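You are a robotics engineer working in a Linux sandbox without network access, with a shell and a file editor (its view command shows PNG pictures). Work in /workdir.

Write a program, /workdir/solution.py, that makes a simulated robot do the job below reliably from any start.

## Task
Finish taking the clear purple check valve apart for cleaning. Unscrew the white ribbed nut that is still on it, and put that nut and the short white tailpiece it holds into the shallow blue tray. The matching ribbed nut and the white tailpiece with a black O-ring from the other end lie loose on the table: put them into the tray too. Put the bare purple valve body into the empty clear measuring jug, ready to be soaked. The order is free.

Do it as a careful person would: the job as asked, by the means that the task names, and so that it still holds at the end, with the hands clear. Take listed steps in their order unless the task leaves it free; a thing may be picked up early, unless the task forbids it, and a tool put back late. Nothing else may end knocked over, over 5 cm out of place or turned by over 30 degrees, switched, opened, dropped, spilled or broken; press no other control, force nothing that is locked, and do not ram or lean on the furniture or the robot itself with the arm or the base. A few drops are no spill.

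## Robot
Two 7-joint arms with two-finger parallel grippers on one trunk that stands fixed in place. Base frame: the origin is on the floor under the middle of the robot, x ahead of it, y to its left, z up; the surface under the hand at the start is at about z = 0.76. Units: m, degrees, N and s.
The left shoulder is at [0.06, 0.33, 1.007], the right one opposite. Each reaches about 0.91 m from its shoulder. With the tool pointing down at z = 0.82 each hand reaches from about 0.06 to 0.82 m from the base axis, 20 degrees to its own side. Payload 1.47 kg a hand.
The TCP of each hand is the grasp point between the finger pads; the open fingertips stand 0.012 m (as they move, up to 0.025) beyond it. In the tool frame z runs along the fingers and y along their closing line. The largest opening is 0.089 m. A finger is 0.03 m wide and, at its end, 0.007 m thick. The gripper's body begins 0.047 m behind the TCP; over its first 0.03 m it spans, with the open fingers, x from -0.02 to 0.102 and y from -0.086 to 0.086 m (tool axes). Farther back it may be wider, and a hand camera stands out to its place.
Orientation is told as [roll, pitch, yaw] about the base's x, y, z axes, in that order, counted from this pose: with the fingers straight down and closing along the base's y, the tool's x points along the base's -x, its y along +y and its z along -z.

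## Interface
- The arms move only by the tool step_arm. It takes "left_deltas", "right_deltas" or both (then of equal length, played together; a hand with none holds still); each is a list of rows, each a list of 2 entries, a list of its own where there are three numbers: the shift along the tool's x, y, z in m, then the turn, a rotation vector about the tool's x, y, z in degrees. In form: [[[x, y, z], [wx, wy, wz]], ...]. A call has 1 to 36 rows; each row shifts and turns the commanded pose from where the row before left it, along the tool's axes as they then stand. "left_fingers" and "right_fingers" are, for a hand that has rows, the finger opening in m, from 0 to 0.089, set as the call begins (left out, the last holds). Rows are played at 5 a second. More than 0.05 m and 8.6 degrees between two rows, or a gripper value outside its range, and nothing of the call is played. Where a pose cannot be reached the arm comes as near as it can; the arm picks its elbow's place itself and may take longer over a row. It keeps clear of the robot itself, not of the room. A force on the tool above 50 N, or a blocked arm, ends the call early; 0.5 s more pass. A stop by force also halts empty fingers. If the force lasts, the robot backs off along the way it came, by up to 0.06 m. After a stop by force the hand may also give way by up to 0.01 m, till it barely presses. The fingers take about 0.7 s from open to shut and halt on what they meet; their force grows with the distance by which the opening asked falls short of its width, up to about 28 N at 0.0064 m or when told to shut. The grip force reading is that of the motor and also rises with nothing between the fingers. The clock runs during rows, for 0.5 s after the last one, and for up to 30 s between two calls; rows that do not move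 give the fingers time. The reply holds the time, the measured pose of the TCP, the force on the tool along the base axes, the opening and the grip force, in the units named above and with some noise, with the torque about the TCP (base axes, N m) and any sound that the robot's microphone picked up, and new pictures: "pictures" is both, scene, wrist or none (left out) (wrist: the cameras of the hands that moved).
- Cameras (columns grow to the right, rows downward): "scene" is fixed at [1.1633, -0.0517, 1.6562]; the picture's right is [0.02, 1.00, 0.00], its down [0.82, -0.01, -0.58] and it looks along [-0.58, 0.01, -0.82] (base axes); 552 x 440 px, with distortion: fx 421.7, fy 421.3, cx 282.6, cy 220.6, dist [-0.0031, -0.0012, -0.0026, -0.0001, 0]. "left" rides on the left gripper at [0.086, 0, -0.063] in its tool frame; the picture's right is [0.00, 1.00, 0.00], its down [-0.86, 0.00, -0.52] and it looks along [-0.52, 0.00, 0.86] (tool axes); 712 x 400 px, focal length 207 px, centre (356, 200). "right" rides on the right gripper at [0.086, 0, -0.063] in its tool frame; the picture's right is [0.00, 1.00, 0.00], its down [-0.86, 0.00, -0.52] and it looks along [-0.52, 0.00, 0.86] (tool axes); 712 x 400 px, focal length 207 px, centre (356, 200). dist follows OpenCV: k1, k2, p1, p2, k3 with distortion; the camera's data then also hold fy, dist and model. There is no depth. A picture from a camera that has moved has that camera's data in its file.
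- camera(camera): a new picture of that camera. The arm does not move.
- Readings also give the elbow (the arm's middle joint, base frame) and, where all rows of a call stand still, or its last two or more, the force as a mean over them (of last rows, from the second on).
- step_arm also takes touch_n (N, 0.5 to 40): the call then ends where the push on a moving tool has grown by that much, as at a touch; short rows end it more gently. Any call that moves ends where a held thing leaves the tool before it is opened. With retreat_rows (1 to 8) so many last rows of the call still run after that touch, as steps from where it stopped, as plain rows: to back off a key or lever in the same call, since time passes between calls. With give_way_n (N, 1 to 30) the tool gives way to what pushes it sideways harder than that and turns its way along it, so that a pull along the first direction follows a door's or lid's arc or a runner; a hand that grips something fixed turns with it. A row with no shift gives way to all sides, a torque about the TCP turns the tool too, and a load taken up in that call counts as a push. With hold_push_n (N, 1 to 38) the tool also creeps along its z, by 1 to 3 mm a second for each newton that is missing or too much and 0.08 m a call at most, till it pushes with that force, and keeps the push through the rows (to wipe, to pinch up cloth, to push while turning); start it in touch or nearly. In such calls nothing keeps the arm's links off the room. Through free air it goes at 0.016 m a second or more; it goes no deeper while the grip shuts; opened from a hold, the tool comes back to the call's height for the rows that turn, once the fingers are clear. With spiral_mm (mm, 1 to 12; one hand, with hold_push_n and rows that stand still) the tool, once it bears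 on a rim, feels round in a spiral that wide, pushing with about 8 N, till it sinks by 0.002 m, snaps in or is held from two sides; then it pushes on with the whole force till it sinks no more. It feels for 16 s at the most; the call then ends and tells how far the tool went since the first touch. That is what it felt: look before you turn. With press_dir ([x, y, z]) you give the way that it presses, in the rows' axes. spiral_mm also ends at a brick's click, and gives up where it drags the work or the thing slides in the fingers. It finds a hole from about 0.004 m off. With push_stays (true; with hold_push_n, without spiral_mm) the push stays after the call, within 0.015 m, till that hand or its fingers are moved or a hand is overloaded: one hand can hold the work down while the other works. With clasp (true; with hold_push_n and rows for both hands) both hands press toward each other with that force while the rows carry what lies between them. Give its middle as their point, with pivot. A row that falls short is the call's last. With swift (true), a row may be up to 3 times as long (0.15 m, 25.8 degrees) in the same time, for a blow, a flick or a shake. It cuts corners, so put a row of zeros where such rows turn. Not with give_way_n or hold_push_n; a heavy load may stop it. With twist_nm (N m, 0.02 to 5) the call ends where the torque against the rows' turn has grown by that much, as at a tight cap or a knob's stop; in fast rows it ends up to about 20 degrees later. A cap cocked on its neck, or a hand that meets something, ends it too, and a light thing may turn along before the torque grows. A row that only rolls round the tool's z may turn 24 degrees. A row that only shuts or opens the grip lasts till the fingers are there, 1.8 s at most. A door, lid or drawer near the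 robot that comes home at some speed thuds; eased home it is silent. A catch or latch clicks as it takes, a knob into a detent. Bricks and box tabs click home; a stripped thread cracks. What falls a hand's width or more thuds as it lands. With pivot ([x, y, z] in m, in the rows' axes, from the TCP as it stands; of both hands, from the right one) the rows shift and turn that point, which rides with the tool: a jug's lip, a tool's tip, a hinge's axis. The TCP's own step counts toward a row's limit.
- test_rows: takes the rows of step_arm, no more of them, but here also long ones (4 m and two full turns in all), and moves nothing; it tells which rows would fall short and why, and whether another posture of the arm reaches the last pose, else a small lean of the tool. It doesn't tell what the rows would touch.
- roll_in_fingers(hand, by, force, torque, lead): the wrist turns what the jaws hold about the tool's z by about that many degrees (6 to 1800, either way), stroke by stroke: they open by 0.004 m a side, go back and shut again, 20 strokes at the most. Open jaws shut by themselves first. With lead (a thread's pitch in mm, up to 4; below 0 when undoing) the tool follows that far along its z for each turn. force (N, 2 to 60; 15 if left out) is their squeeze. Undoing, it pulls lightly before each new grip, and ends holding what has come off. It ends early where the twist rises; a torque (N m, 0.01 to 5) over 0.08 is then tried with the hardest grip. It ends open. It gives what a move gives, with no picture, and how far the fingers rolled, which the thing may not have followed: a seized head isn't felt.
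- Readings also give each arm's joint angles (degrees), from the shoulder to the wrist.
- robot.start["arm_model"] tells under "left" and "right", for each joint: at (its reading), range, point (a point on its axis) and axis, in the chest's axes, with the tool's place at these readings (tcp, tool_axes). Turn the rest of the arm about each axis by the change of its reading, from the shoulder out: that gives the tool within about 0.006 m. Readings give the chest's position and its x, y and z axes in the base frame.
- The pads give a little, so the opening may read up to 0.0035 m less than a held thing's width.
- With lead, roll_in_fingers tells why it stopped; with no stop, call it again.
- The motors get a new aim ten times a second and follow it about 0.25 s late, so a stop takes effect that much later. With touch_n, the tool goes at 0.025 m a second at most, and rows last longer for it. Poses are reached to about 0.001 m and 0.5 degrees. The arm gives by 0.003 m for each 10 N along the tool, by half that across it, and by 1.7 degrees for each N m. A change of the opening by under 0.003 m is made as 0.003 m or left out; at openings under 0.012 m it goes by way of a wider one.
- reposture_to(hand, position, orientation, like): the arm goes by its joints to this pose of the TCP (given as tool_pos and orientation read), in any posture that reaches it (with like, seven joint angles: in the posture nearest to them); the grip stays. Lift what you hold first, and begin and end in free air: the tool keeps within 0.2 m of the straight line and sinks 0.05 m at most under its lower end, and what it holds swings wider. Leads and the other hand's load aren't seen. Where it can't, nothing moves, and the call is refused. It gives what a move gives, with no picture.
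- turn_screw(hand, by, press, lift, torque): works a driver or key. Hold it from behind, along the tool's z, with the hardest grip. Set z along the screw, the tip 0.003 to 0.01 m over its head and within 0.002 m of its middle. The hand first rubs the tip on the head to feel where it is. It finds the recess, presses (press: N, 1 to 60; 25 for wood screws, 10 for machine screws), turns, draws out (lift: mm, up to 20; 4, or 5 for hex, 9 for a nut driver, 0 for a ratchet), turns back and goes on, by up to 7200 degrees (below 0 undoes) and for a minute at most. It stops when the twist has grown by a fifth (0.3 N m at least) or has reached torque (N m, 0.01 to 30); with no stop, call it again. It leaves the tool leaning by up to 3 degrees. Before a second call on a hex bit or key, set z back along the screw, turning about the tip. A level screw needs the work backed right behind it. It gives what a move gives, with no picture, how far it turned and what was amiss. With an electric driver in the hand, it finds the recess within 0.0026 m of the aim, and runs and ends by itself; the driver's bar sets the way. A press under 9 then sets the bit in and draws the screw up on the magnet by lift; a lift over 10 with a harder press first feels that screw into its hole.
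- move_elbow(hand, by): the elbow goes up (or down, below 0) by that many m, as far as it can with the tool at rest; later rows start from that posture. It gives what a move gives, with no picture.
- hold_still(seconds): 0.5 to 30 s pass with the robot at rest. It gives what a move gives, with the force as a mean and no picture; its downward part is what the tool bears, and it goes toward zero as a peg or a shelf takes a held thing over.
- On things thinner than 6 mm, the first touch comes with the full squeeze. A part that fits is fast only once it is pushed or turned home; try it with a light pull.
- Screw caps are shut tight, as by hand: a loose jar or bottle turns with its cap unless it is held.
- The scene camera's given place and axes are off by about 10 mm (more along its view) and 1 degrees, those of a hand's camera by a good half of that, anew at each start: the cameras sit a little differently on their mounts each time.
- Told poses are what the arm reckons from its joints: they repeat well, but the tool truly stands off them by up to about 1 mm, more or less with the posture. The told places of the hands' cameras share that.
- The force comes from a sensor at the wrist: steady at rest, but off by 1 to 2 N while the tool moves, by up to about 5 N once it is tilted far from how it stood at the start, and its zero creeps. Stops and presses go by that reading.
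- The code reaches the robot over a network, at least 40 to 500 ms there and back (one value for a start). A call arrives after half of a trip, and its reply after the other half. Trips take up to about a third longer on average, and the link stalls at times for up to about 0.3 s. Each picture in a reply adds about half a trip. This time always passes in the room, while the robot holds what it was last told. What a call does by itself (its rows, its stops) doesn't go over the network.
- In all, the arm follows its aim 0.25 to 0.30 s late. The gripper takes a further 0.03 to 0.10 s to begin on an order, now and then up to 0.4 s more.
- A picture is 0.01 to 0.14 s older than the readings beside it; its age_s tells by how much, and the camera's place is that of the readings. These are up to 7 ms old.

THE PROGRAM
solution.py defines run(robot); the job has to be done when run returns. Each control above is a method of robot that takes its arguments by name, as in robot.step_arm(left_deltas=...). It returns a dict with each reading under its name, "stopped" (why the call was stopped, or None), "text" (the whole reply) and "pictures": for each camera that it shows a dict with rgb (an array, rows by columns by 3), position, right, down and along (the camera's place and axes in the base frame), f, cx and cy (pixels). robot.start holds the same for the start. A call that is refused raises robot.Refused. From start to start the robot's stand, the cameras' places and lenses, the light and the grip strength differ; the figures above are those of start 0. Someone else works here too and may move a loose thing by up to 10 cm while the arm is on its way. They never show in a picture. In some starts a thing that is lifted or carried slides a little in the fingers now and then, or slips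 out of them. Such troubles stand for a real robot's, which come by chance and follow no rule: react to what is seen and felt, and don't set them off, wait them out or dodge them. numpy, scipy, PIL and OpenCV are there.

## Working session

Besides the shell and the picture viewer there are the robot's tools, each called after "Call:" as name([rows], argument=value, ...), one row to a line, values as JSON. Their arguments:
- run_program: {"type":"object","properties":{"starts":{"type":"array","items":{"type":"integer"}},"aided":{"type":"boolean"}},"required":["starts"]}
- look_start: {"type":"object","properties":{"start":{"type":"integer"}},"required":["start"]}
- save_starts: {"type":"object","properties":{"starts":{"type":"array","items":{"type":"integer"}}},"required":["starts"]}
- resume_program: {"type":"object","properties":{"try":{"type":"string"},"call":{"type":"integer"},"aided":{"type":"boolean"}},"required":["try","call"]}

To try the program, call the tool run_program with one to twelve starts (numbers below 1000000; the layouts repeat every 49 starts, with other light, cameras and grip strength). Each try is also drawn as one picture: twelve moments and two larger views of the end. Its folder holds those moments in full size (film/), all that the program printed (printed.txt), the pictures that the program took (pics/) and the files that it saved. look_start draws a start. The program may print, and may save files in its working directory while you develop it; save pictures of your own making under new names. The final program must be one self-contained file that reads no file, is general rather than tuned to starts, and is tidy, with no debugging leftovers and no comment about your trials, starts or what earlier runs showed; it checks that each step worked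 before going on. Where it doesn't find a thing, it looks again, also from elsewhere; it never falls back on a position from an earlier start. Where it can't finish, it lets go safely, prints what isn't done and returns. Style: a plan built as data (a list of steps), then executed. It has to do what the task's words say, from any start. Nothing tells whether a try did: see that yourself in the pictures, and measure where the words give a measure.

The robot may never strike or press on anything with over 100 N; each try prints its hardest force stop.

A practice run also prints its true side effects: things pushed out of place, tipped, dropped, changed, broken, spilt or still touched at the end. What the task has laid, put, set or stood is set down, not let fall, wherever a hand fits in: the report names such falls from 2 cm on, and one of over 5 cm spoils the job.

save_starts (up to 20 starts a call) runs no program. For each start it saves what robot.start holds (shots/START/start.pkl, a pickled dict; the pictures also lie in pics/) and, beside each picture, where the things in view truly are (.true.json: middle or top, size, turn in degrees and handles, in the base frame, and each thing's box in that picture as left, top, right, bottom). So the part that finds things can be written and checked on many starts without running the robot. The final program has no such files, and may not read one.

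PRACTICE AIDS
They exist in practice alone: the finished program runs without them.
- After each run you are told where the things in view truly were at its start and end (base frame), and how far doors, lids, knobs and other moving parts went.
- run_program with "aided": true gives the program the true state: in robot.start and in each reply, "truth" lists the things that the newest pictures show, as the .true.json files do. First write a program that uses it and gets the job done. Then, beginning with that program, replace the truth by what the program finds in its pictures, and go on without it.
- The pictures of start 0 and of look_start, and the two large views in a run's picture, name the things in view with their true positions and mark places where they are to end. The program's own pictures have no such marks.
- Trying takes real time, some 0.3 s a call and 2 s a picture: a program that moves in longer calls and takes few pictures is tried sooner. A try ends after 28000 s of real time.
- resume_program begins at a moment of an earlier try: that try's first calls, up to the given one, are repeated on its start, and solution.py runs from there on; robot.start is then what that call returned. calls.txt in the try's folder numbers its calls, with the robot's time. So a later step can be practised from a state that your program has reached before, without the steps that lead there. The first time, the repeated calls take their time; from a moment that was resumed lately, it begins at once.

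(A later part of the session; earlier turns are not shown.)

```bash
cd /workdir/dev; cat p3_vision.py p4_find.py
```

```text
# ---------------------------------------------------------------- pictures

def chroma(rgb):
    """Log ratios red/green and blue/green, which shade does not change, and the green level."""
    smooth = cv2.GaussianBlur(rgb.astype(np.float32), (0, 0), 1.0)
    log = np.log(smooth + 8)
    return log[..., 0] - log[..., 1], log[..., 2] - log[..., 1], smooth[..., 1]


def table_tint(rgb):
    red, blue, green = chroma(rgb)
    bright = green > 0.75 * np.percentile(green, 85)
    return np.median(red[bright]), np.median(blue[bright])


class View:
    """A picture with its camera and, for each material, how much each pixel looks like it."""

    def __init__(self, picture, tint, mount):
        self.rgb = picture['rgb']
        self.focal, self.centre = picture['f'], np.array([picture['cx'], picture['cy']])
        self.told_p = np.array(picture['position'], float)
        self.told_R = Rot.from_matrix(np.column_stack([picture[k] for k in ('right', 'down', 'along')])).as_matrix()
        self.remount(mount)
        red, blue, green = chroma(self.rgb)
        table_level = np.percentile(green, 85)
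        red, blue, light = red - tint[0], blue - tint[1], green / table_level
        lit = ramp(light, 0.15, 0.3)
        soft_red, soft_blue = (cv2.GaussianBlur(c, (0, 0), 0.8) for c in (red, blue))
        self.maps = {
            'blue': ramp(blue - red, 0.25, 0.55) * ramp(-red, 0.08, 0.2),
            'purple': ramp(blue, 0.07, 0.2) * ramp(red, -0.16, -0.06) * ramp(light, 0.08, 0.16),
            'white': ramp(soft_blue, 0.008, 0.03) * ramp(-blue, -0.2, -0.11) * ramp(soft_red, -0.06, -0.02) * lit,
            'clear': ramp(-cv2.GaussianBlur(red, (0, 0), 1.5), 0.004, 0.018) * ramp(red, -0.15, -0.09) * lit,
            'table': ramp(-np.hypot(soft_red, soft_blue), -0.035, -0.02) * ramp(light, 0.45, 0.6),
            'red': ramp(red, 0.3, 0.5) * ramp(self.rgb[..., 0].astype(np.float32), 30, 60),
        }
        self.grey = cv2.GaussianBlur(self.rgb.astype(np.float32).mean(2), (0, 0), 0.6) / table_level
        self.light = light
        dark = ((light < 0.24) & (blue < 0.15)).astype(np.uint8)
        labels = cv2.connectedComponents(cv2.morphologyEx(dark, cv2.MORPH_OPEN, np.ones((7, 7))))[1]
        fingers = np.isin(labels, labels[-1][labels[-1] > 0]).astype(np.uint8)
        self.open = 1 - cv2.dilate(fingers, np.ones((7, 7))).astype(np.float32)
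        self.open[int(0.86 * len(light)):] = 0

    def remount(self, mount):
        """Set the camera's true place from the told one and the mount's error (shift, turn)."""
        self.p = self.told_p + self.told_R @ mount[:3]
        self.R = self.told_R @ turn(mount[3:])

    def project(self, points):
        local = (points - self.p) @ self.R
        return self.centre + self.focal * local[..., :2] / np.maximum(local[..., 2:], 0.005)

    def on_plane(self, pixels, z):
        """Where the pixels' rays meet the level plane z; far away for rays that miss it."""
        xy = (np.asarray(pixels, float) - self.centre) / self.focal
        rays = np.concatenate([xy, np.ones_like(xy[..., :1])], -1) @ self.R.T
        return self.p + rays * ((z - self.p[2]) / np.minimum(rays[..., 2:], -1e-3))

    def beside(self, things):
        """One where the picture shows neither the fingers nor these things, else zero."""
        mask = self.open.copy()
        for thing in things:
            if ((thing.points() - self.p) @ self.R[:, 2]).min() > 0.01:
                for section in thing.shape.sections:
                    hull = cv2.convexHull(np.round(self.project(thing.place(section.points))).astype(np.int32))
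                    cv2.fillConvexPoly(mask, hull, 0.0)
        return mask

    def at(self, image, points):
        """The image's values where the points show; zero outside the picture."""
        return sample(image, self.project(points)) * ((points - self.p) @ self.R[:, 2] > 0.01)

    def shows(self, point):
        return self.at(self.open, point[None])[0] > 0.9


def sample(image, pixels):
    """Bilinear samples; zero outside the picture. A pixel's middle lies at half-integer coordinates."""
    flat = (pixels.reshape(-1, 2) - 0.5).astype(np.float32)
    count = len(flat)
    block = np.resize(flat.clip(-9999, 9999), (count // 256 + 1, 256, 2))
    return cv2.remap(image, block, None, cv2.INTER_LINEAR).ravel()[:count].reshape(pixels.shape[:-1])


# ---------------------------------------------------------------- fitting shapes to pictures

Edge = namedtuple('Edge', 'points normals kind')
BLOOM = {'blue': 0.55, 'purple': 0.4}  # pixels by which the bright table eats into a dark outline


def edges_of(thing, view, count=90):
    """The thing's outline and bores in the view, as points in its own axes with outward picture normals."""
    hulls = []
    for section in thing.shape.sections:
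        pixels = view.project(thing.place(section.points))
        order = cv2.convexHull(pixels.astype(np.float32), returnPoints=False)[:, 0]
        corners = pixels[order]
        sides = np.roll(corners, -1, 0) - corners
        lengths = np.maximum(np.linalg.norm(sides, axis=1), 1e-6)
        hulls.append((section, order, corners, lengths, sides[:, ::-1] * [1, -1] / lengths[:, None]))
    spacing = max(1.5, max(h[3].sum() for h in hulls) / count)
    edges = []
    for section, order, corners, lengths, normals in hulls:
        ends = np.cumsum(lengths)
        stations = np.arange(spacing / 2, ends[-1], spacing)
        side = np.searchsorted(ends, stations)
        share = (1 - (ends[side] - stations) / lengths[side])[:, None]
        points = section.points[order[side]] * (1 - share) + section.points[np.roll(order, -1)[side]] * share
        pixels = view.project(thing.place(points)) + normals[side] * 0.7
        keep = np.ones(len(points), bool)
        for other, _, other_corners, _, other_normals in hulls:
            if other is not section:
                keep &= (pixels @ other_normals.T - (other_corners * other_normals).sum(1)).max(1) > 0
        edges.append(Edge(points[keep], normals[side][keep], section.material))
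    for bore in thing.shape.bores:
        face = thing.p + thing.axis * bore.z
        if bore.facing * thing.axis @ unit(view.p - face) > 0.3:
            points = circle(bore.z, bore.radius, count // 2)
            pixels = view.project(thing.place(points))
            normals = (np.roll(pixels, -1, 0) - np.roll(pixels, 1, 0))[:, ::-1] * [1, -1]
            normals /= np.maximum(np.linalg.norm(normals, axis=1, keepdims=True), 1e-6)
            normals *= np.sign(((pixels - pixels.mean(0)) * normals).sum(1))[:, None]
            edges.append(Edge(points, normals, 'bore'))
    return [e for e in edges if len(e.points)]


def edge_strength(view, kind, pixels, normals):
    """How much the picture looks like this kind of edge at the pixels, from 0 to 1."""
    def across(image, offset):
        return sample(image, pixels + normals * offset)

    slope = across(view.grey, 0.75) - across(view.grey, -0.75)
    if kind == 'bore':
        strength = np.tanh(np.maximum(slope, 0) / 0.2) * ramp(across(view.light, 1.5), 0.35, 0.6)
    else:
        material = view.maps[kind]
        inside = (across(material, -1.5) + across(material, -3.0)) / 2
        outside = (across(material, 1.5) + across(material, 3.0)) / 2
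        sharp = np.tanh(np.abs(slope) / (0.4 if kind in ('blue', 'purple') else 0.12))
        strength = np.maximum(inside - outside, 0) * (0.4 + 0.3 * sharp) + 0.3 * sharp * np.sqrt(inside)
    return strength


Match = namedtuple('Match', 'view points normals targets weights')


def match_edges(thing, view, reach):
    """For each point of the thing's edges, the best edge in the picture within reach pixels."""
    offsets = np.linspace(-reach, reach, 2 * min(int(2 * reach), 30) + 1)
    found = []
    for edge in edges_of(thing, view):
        pixels = view.project(thing.place(edge.points))
        probes = pixels[:, None] + edge.normals[:, None] * offsets[:, None]
        strength = edge_strength(view, edge.kind, probes, edge.normals[:, None])
        best = (strength * (1 - 0.4 * (offsets / reach) ** 2)).argmax(1).clip(1, len(offsets) - 2)
        a, b, c = (strength[np.arange(len(best)), best + k] for k in (-1, 0, 1))
        between = np.clip((a - c) / np.minimum(2 * (a - 2 * b + c), -1e-6), -0.5, 0.5)
        offset = offsets[best] + between * (offsets[1] - offsets[0]) + BLOOM.get(edge.kind, 0.0)
        targets = pixels + edge.normals * offset[:, None]
        in_sight = np.minimum(sample(view.open, targets + 3 * edge.normals), sample(view.open, targets - 3 * edge.normals))
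        found.append((edge.points, edge.normals, targets, ramp(b, 0.1, 0.6) * (in_sight > 0.9)))
    return Match(view, *(np.concatenate(x) for x in zip(*found)))


def misses(thing, match):
    return ((match.view.project(thing.place(match.points)) - match.targets) * match.normals).sum(1)


def robust_step(residuals, weights, scales, tolerance, pull=None):
    """One reweighted Gauss-Newton step; scales are the parameters' plausible sizes, pull their present offsets."""
    r = residuals(np.zeros(len(scales)))
    J = np.column_stack([(residuals(d) - r) * 1000 for d in np.diag(scales) / 1000])
    x = np.zeros(len(scales))
    pull = x if pull is None else pull / scales
    for _ in range(4):
        w = weights / (1 + ((r + J @ x) / tolerance) ** 2) ** 2
        x = -np.linalg.solve(J.T @ (J * w[:, None]) + np.eye(len(x)), J.T @ (w * r) + pull)
    return x * scales


SLIDE = np.eye(6)[[0, 1]] * 0.01
SLIDE_AND_TURN = np.vstack([SLIDE, np.eye(6)[5] * 0.2])
ANY_WAY = np.diag([0.01, 0.01, 0.01, 0.2, 0.2, 0.2])


def fit(thing, views, freedoms, reaches=(8, 5, 3, 2)):
    """Move the thing along the freedoms (rows of shift and turn) till its edges lie on the pictures'."""
    for reach in reaches:
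        matches = [match_edges(thing, view, reach) for view in views]
        step = robust_step(lambda x: np.concatenate([misses(thing.shifted(x @ freedoms), m) for m in matches]),
                           np.concatenate([m.weights for m in matches]), np.ones(len(freedoms)), reach * 0.6)
        thing = thing.shifted(step @ freedoms)
    thing.score = float(np.mean([support(thing, view) for view in views]))
    return thing


def support(thing, view):
    """The share of the thing's edges, where in sight, that the picture bears out."""
    total = seen = count = 0.0
    for edge in edges_of(thing, view):
        pixels = view.project(thing.place(edge.points))
        probes = pixels[:, None] + edge.normals[:, None] * np.array([-0.8, 0, 0.8])[:, None]
        strength = edge_strength(view, edge.kind, probes, edge.normals[:, None]).max(1)
        in_sight = sample(view.open, pixels) > 0.9
        total, seen, count = total + (ramp(strength, 0.1, 0.6) * in_sight).sum(), seen + in_sight.sum(), count + len(pixels)
    return total / max(seen, 0.5 * count, 1)


MOUNT_SPREAD = np.array([0.006] * 3 + [0.012] * 3)


def calibrate(views, tray):
    """The error of a hand camera's mount, from several views of the tray, and the tray's place."""
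    mount = np.zeros(6)
    for reach in (20, 14, 9, 5, 3, 2, 2):
        for view in views:
            view.remount(mount)
        matches = [match_edges(tray, view, reach) for view in views]

        def residuals(x):
            for view in views:
                view.remount(mount + x[:6])
            return np.concatenate([misses(tray.shifted(x[6:] @ SLIDE_AND_TURN), m) for m in matches])

        step = robust_step(residuals, np.concatenate([m.weights for m in matches]) * 0.5,
                           np.r_[MOUNT_SPREAD, np.ones(3)], reach * 0.6, np.r_[mount, np.zeros(3)])
        mount, tray = mount + step[:6], tray.shifted(step[6:] @ SLIDE_AND_TURN)
    for view in views:
        view.remount(mount)
    tray.score = min(support(tray, view) for view in views)
    return mount, tray




# ---------------------------------------------------------------- finding things

def in_tray(tray, p):
    return tray is not None and bool((np.abs((p - tray.p) @ tray.R)[:2] < TRAY_INSIDE).all())


def reaches_for(view, p, *lengths):
    """Search ranges in pixels for these lengths at p."""
    return [max(length * view.focal / np.linalg.norm(p - view.p), 2.0) for length in lengths]


def peaks(view, likeness, centre, reach, inner, outer, least):
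    """Places within reach, level with centre, round which a band between two radii shows the likeness; best first."""
    cell = 0.003
    grid = level_grid(centre, reach + outer, cell)
    span = np.arange(-int(outer / cell), int(outer / cell) + 1) * cell
    radii = np.hypot(*np.meshgrid(span, span))
    band = ((radii >= inner) & (radii <= outer)).astype(np.float32)
    share = cv2.GaussianBlur(cv2.filter2D(view.at(likeness, grid), -1, band / band.sum()), (0, 0), 1.0)
    tops = (share == ndimage.maximum_filter(share, 7)) & (share > least)
    return [p for p in grid[tops][np.argsort(-share[tops])] if apart(p, centre) < reach]


def best_of(things):
    return max((thing for thing in things if thing is not None), key=lambda thing: thing.score, default=None)


def sure(thing, least):
    return thing if thing is not None and thing.score > least else None


def best_fit(guesses, view, freedoms, reaches):
    """The guess that fits best; only the more promising ones are fitted to the end."""
    rough = sorted((fit(guess, [view], freedoms, reaches[:2]) for guess in guesses), key=lambda thing: -thing.score)
    return best_of(fit(guess, [view], freedoms, reaches[1:]) for guess in rough[:3])


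def refit(thing, view):
    """The thing where the view shows it, if it has moved little and rests as it did."""
    freedoms = SLIDE if thing.tilt < 3 and thing.shape is not TRAY else SLIDE_AND_TURN
    return fit(thing, [view], freedoms, reaches_for(view, thing.p, 0.008, 0.005, 0.003, 0.002))


def with_lean(thing, view):
    """The thing as it is, or leaning on something if that fits clearly better."""
    reaches = reaches_for(view, thing.p, 0.005, 0.004, 0.003, 0.002, 0.002)
    raised = [thing.shifted(np.r_[unit(view.p - thing.p) * 0.008, level(heading) * 0.3]) for heading in range(0, 360, 90)]
    leaning = best_fit([thing] + raised, view, ANY_WAY, reaches)
    rests = abs(leaning.bottom() - TABLE_Z - 0.008) < 0.014
    better = leaning.score > thing.score + 0.06 and angle_between(leaning.axis, thing.axis) > 5
    return leaning if rests and better else thing


def find_tray(view):
    """The tray, its length and place guessed from the box round each blue patch."""
    count, labels = cv2.connectedComponents(cv2.dilate((view.maps['blue'] > 0.6).astype(np.uint8), np.ones((3, 3))))
    sizes = np.bincount(labels.ravel())
    guesses = []
    for label in 1 + np.argsort(-sizes[1:])[:4]:
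        points = view.on_plane(np.argwhere(labels == label)[:, ::-1] + 0.5, TABLE_Z + 0.012)
        if sizes[label] > 150 and np.linalg.norm(points - view.p, axis=1).max() < 1.1:
            centre, _, angle = cv2.minAreaRect((points[:, :2] * 1000).astype(np.float32))
            guesses += [Thing(TRAY, at_height(np.array(centre) / 1000, TABLE_Z), spin(angle + more)) for more in (0, 90)]
    return sure(best_of(fit(guess, [view], SLIDE_AND_TURN, (14, 8, 5, 3, 2)) for guess in guesses), 0.45)


def ring_at(view, p, floor):
    """The nut or tailpiece that best explains the picture at p, upright or on its side."""
    reaches = reaches_for(view, p, 0.01, 0.005, 0.003, 0.002)
    ring = best_fit([Thing.along(shape, at_height(p, floor + shape.half_length), UP * sign)
                     for shape in (NUT, TAILPIECE) for sign in (1, -1)], view, SLIDE, reaches)
    if ring.score > 0.8:
        return ring
    lying = best_fit([Thing.along(shape, at_height(p, floor + height), level(heading) - UP * dip)
                      for shape, height, dip in ((NUT, 0.0315, 0.0), (TAILPIECE, 0.023, 0.13))
                      for heading in range(0, 360, 45)], view, SLIDE_AND_TURN, reaches)
    lying.score *= ramp(view.at(view.maps['white'], lying.place(lying.shape.points * 0.6)).mean(), 0.2, 0.7)
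    return lying if lying.score > ring.score + 0.05 else ring


def find_rings(view, centre, reach, tray, known):
    """The nuts and tailpieces within reach of centre, other than the known things; best first."""
    white = view.maps['white'] * view.beside(known)
    found = [ring_at(view, p, TABLE_Z + TRAY_FLOOR * in_tray(tray, p))
             for p in peaks(view, white, at_height(centre, TABLE_Z + 0.028), reach, 0.012, 0.03, 0.12)[:16]]
    rings = []
    for ring in sorted(found, key=lambda thing: -thing.score):
        if ring.score > 0.58 and all(other.distance(ring.p) > 0.008 for other in known + rings):
            rings.append(ring)
    return rings


def find_valve(view, shapes, centre, reach):
    found = []
    for p in peaks(view, view.maps['purple'] * view.open, at_height(centre, TABLE_Z + 0.035), reach, 0, 0.05, 0.04)[:2]:
        reaches = reaches_for(view, p, 0.025, 0.012, 0.006, 0.003, 0.002)
        for shape in shapes:
            standing = [Thing.along(shape, at_height(view.on_plane(view.project(p), TABLE_Z + z), TABLE_Z + shape.half_length))
                        for z in (0.05, 0.08, 0.11)]
            found.append(best_fit(standing, view, SLIDE, reaches))
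            if shape in (VALVE, BODY):
                lying = [Thing.along(shape, at_height(p, TABLE_Z + 0.031), level(heading)) for heading in range(0, 360, 30)]
                found.append(best_fit(lying, view, SLIDE_AND_TURN, reaches))
    return sure(best_of(found), 0.45)


def find_jug(view, centre, reach):
    """The jug; its tint is strongest where its far side shows, so guesses also lie nearer to the camera."""
    places = peaks(view, view.maps['clear'] * view.open, at_height(centre, TABLE_Z + 0.03), reach, 0, 0.045, 0.25)[:10]
    guesses = [Thing.along(JUG, at_height(p, TABLE_Z) + unit((view.p - p) * FLAT) * nearer)
               for p in places for nearer in (0.0, 0.03, 0.06, 0.09)]
    return sure(best_fit(guesses, view, SLIDE, reaches_for(view, places[0], 0.025, 0.012, 0.008, 0.005)), 0.3) if places else None


def find_signs(view, centre, reach):
    """Red things that stand about, to be kept clear of."""
    places = peaks(view, view.maps['red'], at_height(centre, TABLE_Z + 0.045), reach, 0, 0.045, 0.2)
    return [Thing.along(SIGN, at_height(p, TABLE_Z)) for p in places]
```

```bash
cd /workdir/dev; cat p5_arms.py
```

```text
# ---------------------------------------------------------------- arms

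FULL_OPENING = 0.089
CAMERA_PLACE, CAMERA_AXIS = np.array([0.086, 0.0, -0.063]), unit([-0.52, 0.0, 0.86])
PASSING_GAP, WORKING_GAP, TOUCH = 0.012, 0.0005, 5.0

Way = namedtuple('Way', 'cost stops opening')  # the hand travels to the first stop; the others follow in straight lines
Posture = namedtuple('Posture', 'pose joints')


class Kinematics:
    """Forward and inverse kinematics of one arm, from the model that the robot tells; angles in radians."""

    def __init__(self, start, hand):
        model, axes, origin = start['arm_model'][hand], np.array(start['chest axes']).T, start['chest position']
        self.at = np.radians(model['at'])
        self.low, self.high = (np.radians(model['range']) + np.radians([3, -3])).T
        self.points = np.array(model['point']) @ axes.T + origin
        self.axes = np.array([unit(axes @ axis) for axis in model['axis']])
        self.tool = Pose(axes @ model['tcp'] + origin, Rot.from_matrix(axes @ np.array(model['tool_axes']).T).as_matrix())

    def chain(self, joints):
        """The tool's pose, and a point on each joint's axis with that axis."""
        turns = Rot.from_rotvec(self.axes * (joints - self.at)[:, None]).as_matrix()
        R, shift = np.eye(3), np.zeros(3)
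        points, axes = np.zeros((7, 3)), np.zeros((7, 3))
        for i in range(7):
            points[i], axes[i] = R @ self.points[i] + shift, R @ self.axes[i]
            R = R @ turns[i]
            shift = points[i] - R @ self.points[i]
        return Pose(R @ self.tool.p + shift, R @ self.tool.R), points, axes

    def solve(self, pose, joints):
        """Joint angles near the given ones that reach the pose, or None."""
        for _ in range(25):
            tool, points, axes = self.chain(joints)
            error = np.r_[pose.p - tool.p, 0.2 * rotvec_of(pose.R @ tool.R.T)]
            if np.linalg.norm(error) < 0.0005:
                return joints
            J = np.vstack([np.cross(axes, tool.p - points).T, 0.2 * axes.T])
            for _ in range(2):
                step = J.T @ np.linalg.solve(J @ J.T + 1e-4 * np.eye(6), error)
                J[:, ((joints <= self.low) & (step < 0)) | ((joints >= self.high) & (step > 0))] = 0
            joints = np.clip(joints + step * min(1, 0.4 / max(np.abs(step).max(), 1e-9)), self.low, self.high)
        return None

    def roll_of(self, joints):
        """How many degrees the last joint stands rolled about the tool's z."""
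        return np.degrees(joints[6]) * np.sign(self.axes[6] @ self.tool.R[:, 2])

    def balls(self, joints):
        """Balls (x, y, z, radius) that fill the forearm and the wrist."""
        _, points, axes = self.chain(joints)
        centres = [points[4] + axes[4] * back for back in (0.07, 0.14, 0.21, 0.28)]
        centres += [points[5] + axes[5] * aside for aside in (-0.03, 0.03)]
        return np.column_stack([centres, np.full(6, 0.048)])


def fingertip(opening):
    """How far the fingers reach beyond the TCP."""
    return float(np.interp(opening, [0, 0.04, 0.061, 0.075, 0.089], [0.025, 0.0235, 0.020, 0.0168, 0.012]))


def hand_balls(pose, opening):
    """Balls (x, y, z, radius) that fill the fingers, the gripper's body and the camera."""
    finger = ((0.0035, 0.0035, 0.0035), (0.011, 0.0035, 0.0035), (0.019, 0.0035, 0.0035), (0.028, 0.005, 0.005),
              (0.038, 0.008, 0.008), (0.05, 0.013, 0.012), (0.064, 0.019, 0.015))  # behind the tip, outside the pad, radius
    balls = [(across * (0.015 - radius), side * (opening / 2 + outside), fingertip(opening) - behind, radius)
             for behind, outside, radius in finger for side in (1, -1) for across in (1, 0, -1)]
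    balls += [(0, 0, z, 0.04) for z in (-0.087, -0.125, -0.165, -0.205, -0.25)]
    balls += [(x, side * y, z, 0.025) for x, y, z in ((0.08, 0.02, -0.072), (0, 0.05, -0.08)) for side in (1, -1)]
    balls = np.array(balls)
    return np.column_stack([balls[:, :3] @ pose.R.T + pose.p, balls[:, 3]])


def twist_between(start, goal):
    """The roll about the tool's z, in degrees, that is left once that axis has swung to the goal's."""
    rest = (turn(swing(start.R[:, 2], goal.R[:, 2])) @ start.R).T @ goal.R
    return heading_of(rest[:, 0])


def poses_between(start, goal, twist, step=0.04):
    swung = swing(start.R[:, 2], goal.R[:, 2])
    count = int(max(np.linalg.norm(goal.p - start.p) / step, np.hypot(np.degrees(np.linalg.norm(swung)), twist) / 8)) + 1
    return [Pose(start.p + (goal.p - start.p) * share, turn(swung * share) @ start.R @ spin(twist * share))
            for share in np.arange(1, count + 1) / count]


def same_pose(a, b, shift, degrees):
    return np.linalg.norm(a.p - b.p) < shift and np.linalg.norm(rotvec_of(a.R.T @ b.R)) < np.radians(degrees)


class Arm:
    """One arm: its readings, its camera, what it holds, and moves that keep clear of what is on the bench."""

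    def __init__(self, robot, hand, bench):
        self.robot, self.hand, self.bench = robot, hand, bench
        self.side = 1 if hand == 'left' else -1
        self.kinematics = Kinematics(robot.start, hand)
        self.shoulder = self.kinematics.points[0]
        self.parking = Pose(np.array([0.3, 0.4 * self.side, 1.1]), tool_axes(-60 * self.side))
        self.tint, self.mount = table_tint(robot.start['pictures'][hand]['rgb']), np.zeros(6)
        self.calibrated, self.other, self.held, self.held_width = False, None, None, 0.0
        self.read(robot.start)

    def read(self, reply):
        R = Rot.from_euler('xyz', reply[f'{self.hand}_orientation'], degrees=True).as_matrix() @ np.diag([-1.0, 1.0, -1.0])
        pose = Pose(np.array(reply[f'{self.hand}_tool_pos']), R)
        if self.held:
            self.held.move_to(carried(self.held, self.pose, pose))
        self.pose, self.width = pose, reply[f'{self.hand}_gripper_width']
        self.joints = np.radians(reply[f'{self.hand}_joint angles'])

    def view(self):
        return View(self.robot.camera(camera=self.hand)['pictures'][self.hand], self.tint, self.mount)

    def azimuth(self, p):
        return heading_of(p - self.shoulder)

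    # plain moves

    def play(self, rows, opening=None, touch=None):
        """Play the rows and tell whether a touch ended them; any other stop, and a lost load, is trouble."""
        options = {name: value for name, value in ((f'{self.hand}_fingers', opening), ('touch_n', touch)) if value is not None}
        for first in range(0, len(rows), 36):
            reply = self.robot.step_arm(**{f'{self.hand}_deltas': rows[first:first + 36]}, **options)
            stopped = reply['stopped'] or ''
            self.read(reply)
            self.other.read(reply)
            for arm in (self, self.other):
                if arm.held and (abs(arm.width - arm.held_width) > 0.009 or arm is self and 'left the tool' in stopped):
                    lost, arm.held = arm.held, None
                    self.bench.forget(lost)
                    raise Trouble(f'the {lost.shape.name} slipped out of the fingers')
            if touch and 'was asked' in stopped:
                return True
            if stopped:
                raise Trouble(f'the {self.hand} arm was stopped: {stopped}')
        return False

    def follow(self, poses, opening=None, touch=None):
        rows = [[(a.R.T @ (b.p - a.p)).tolist(), np.degrees(rotvec_of(a.R.T @ b.R)).tolist()]
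                for a, b in zip([self.pose] + poses, poses)]
        touched = self.play(rows, opening, touch)
        if not touched and not same_pose(self.pose, poses[-1], 0.008, 5):
            raise Trouble(f'the {self.hand} arm fell short of its aim')
        return touched

    def move(self, goal, step=0.02, touch=None):
        """Go straight to the goal; tell whether a touch ended the move."""
        return self.follow(poses_between(self.pose, goal, twist_between(self.pose, goal), step), touch=touch)

    def roll(self, degrees, shift, per_row):
        """Roll about the tool's z while shifting by so much in the base frame."""
        count = int(np.ceil(abs(degrees) / per_row))
        self.follow([Pose(self.pose.p + shift * share, self.pose.R @ spin(degrees * share))
                     for share in np.arange(1, count + 1) / count])

    def set_fingers(self, opening):
        self.play([[[0, 0, 0], [0, 0, 0]]], min(opening, FULL_OPENING))

    def close_on(self, width):
        self.set_fingers(0.0)
        if abs(self.width - width) > 0.008:
            raise Trouble(f'the {self.hand} fingers closed to {self.width:.3f} m instead of {width:.3f} m')

    def hold(self, thing):
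        self.held, self.held_width = thing, self.width

    def let_go(self, wider):
        """Open the fingers by so much and back away: up, or the way they came if they point level."""
        self.held = None
        if self.width > 0.01:
            self.set_fingers(self.width + wider)
        fingers = self.pose.R[:, 2]
        self.move(moved(self.pose, (UP if fingers[2] < -0.25 else -fingers) * 0.055))

    # planned moves

    def balls(self):
        return np.vstack([hand_balls(self.pose, self.width), self.kinematics.balls(self.joints)])

    def room(self, posture, opening, ignoring=()):
        """The least distance of the arm and its load from the table, the other arm and the things not ignored."""
        balls = [hand_balls(posture.pose, opening)]
        if posture.joints is not None:
            balls.append(self.kinematics.balls(posture.joints))
        if self.held:
            points = carried(self.held, self.pose, posture.pose).points()[::2]
            balls.append(np.column_stack([points, np.zeros(len(points))]))
        centres, radii = np.vstack(balls)[:, :3], np.vstack(balls)[:, 3]
        others = self.other.balls()
        gaps = [centres[:, 2] - TABLE_Z, (cdist(centres, others[:, :3]) - others[:, 3]).min(1)]
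        gaps += [thing.distance(centres) for thing in self.bench.obstacles()
                 if thing is not self.held and thing not in ignoring and thing.shape not in ignoring]
        return float((np.min(gaps, axis=0) - radii).min())

    def trace(self, start, goal):
        """The postures along a straight move, rolling the way round that suits the wrist; None if out of reach."""
        twist = twist_between(start.pose, goal)
        wrist = self.kinematics.roll_of(start.joints) + wrapped(self.azimuth(goal.p) - self.azimuth(start.pose.p))
        for twist in sorted((twist, twist - 360, twist + 360), key=lambda degrees: abs(wrist + degrees)):
            postures = [start]
            if abs(wrist + twist) < 240:
                for pose in poses_between(start.pose, goal, twist):
                    postures.append(Posture(pose, self.kinematics.solve(pose, postures[-1].joints)))
                    if postures[-1].joints is None:
                        break
                else:
                    return postures[1:]
        return None

    def reaches(self, goal):
        return self.trace(Posture(self.pose, self.joints), goal) is not None

    def clear_legs(self, start, goals, opening, gap, ignoring=()):
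        """Straight moves through the goals, if all are within reach and keep the gap; else None."""
        legs = []
        for goal in goals:
            if goal is goals[-1] or not same_pose(start.pose, goal, 0.003, 2):
                leg = self.trace(start, goal)
                if leg is None or any(self.room(posture, opening, ignoring) < gap for posture in leg):
                    return None
                legs.append(leg)
                start = leg[-1]
        return legs

    def routes(self, goal):
        """Lists of waypoints that end at the goal, the lower routes first."""
        start = self.pose
        yield [goal]
        yield [moved(start, (goal.p - start.p) * FLAT * 0.45), goal]
        for rise in (0.0, 0.03, 0.07, 0.13, 0.2):
            z = max(start.p[2], goal.p[2]) + rise
            yield [Pose(at_height(start.p, z), start.R), Pose(at_height(goal.p, z), goal.R), goal]

    def take(self, ways, what, ignoring=()):
        """Travel to the first stop of the best way that is clear and within reach, and return that way."""
        start = Posture(self.pose, self.joints)
        gap = min(PASSING_GAP, self.room(start, self.width) - 0.003)
        rated = [(way, self.room(Posture(way.stops[-1], None), way.opening, ignoring)) for way in ways]
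        rated = [(way.cost + 200 * max(0.0, 0.006 - room), way) for way, room in rated if room > WORKING_GAP]
        for _, way in sorted(rated, key=lambda pair: pair[0])[:150]:
            first = way.stops[0]
            if self.room(Posture(first, None), way.opening) < PASSING_GAP or not self.reaches(first):
                continue
            legs = next(filter(None, (self.clear_legs(start, route, way.opening, gap) for route in self.routes(first))), None)
            if legs and self.clear_legs(legs[-1][-1], way.stops[1:], way.opening, WORKING_GAP, ignoring) is not None:
                for leg in legs:
                    self.follow([posture.pose for posture in leg], None if self.held else way.opening)
                return way
        raise Trouble(f'the {self.hand} arm has no clear way to {what}')

    def park(self):
        if not same_pose(self.pose, self.parking, 0.02, 10):
            self.take([Way(0, [self.parking], FULL_OPENING)], 'its parking place')
```

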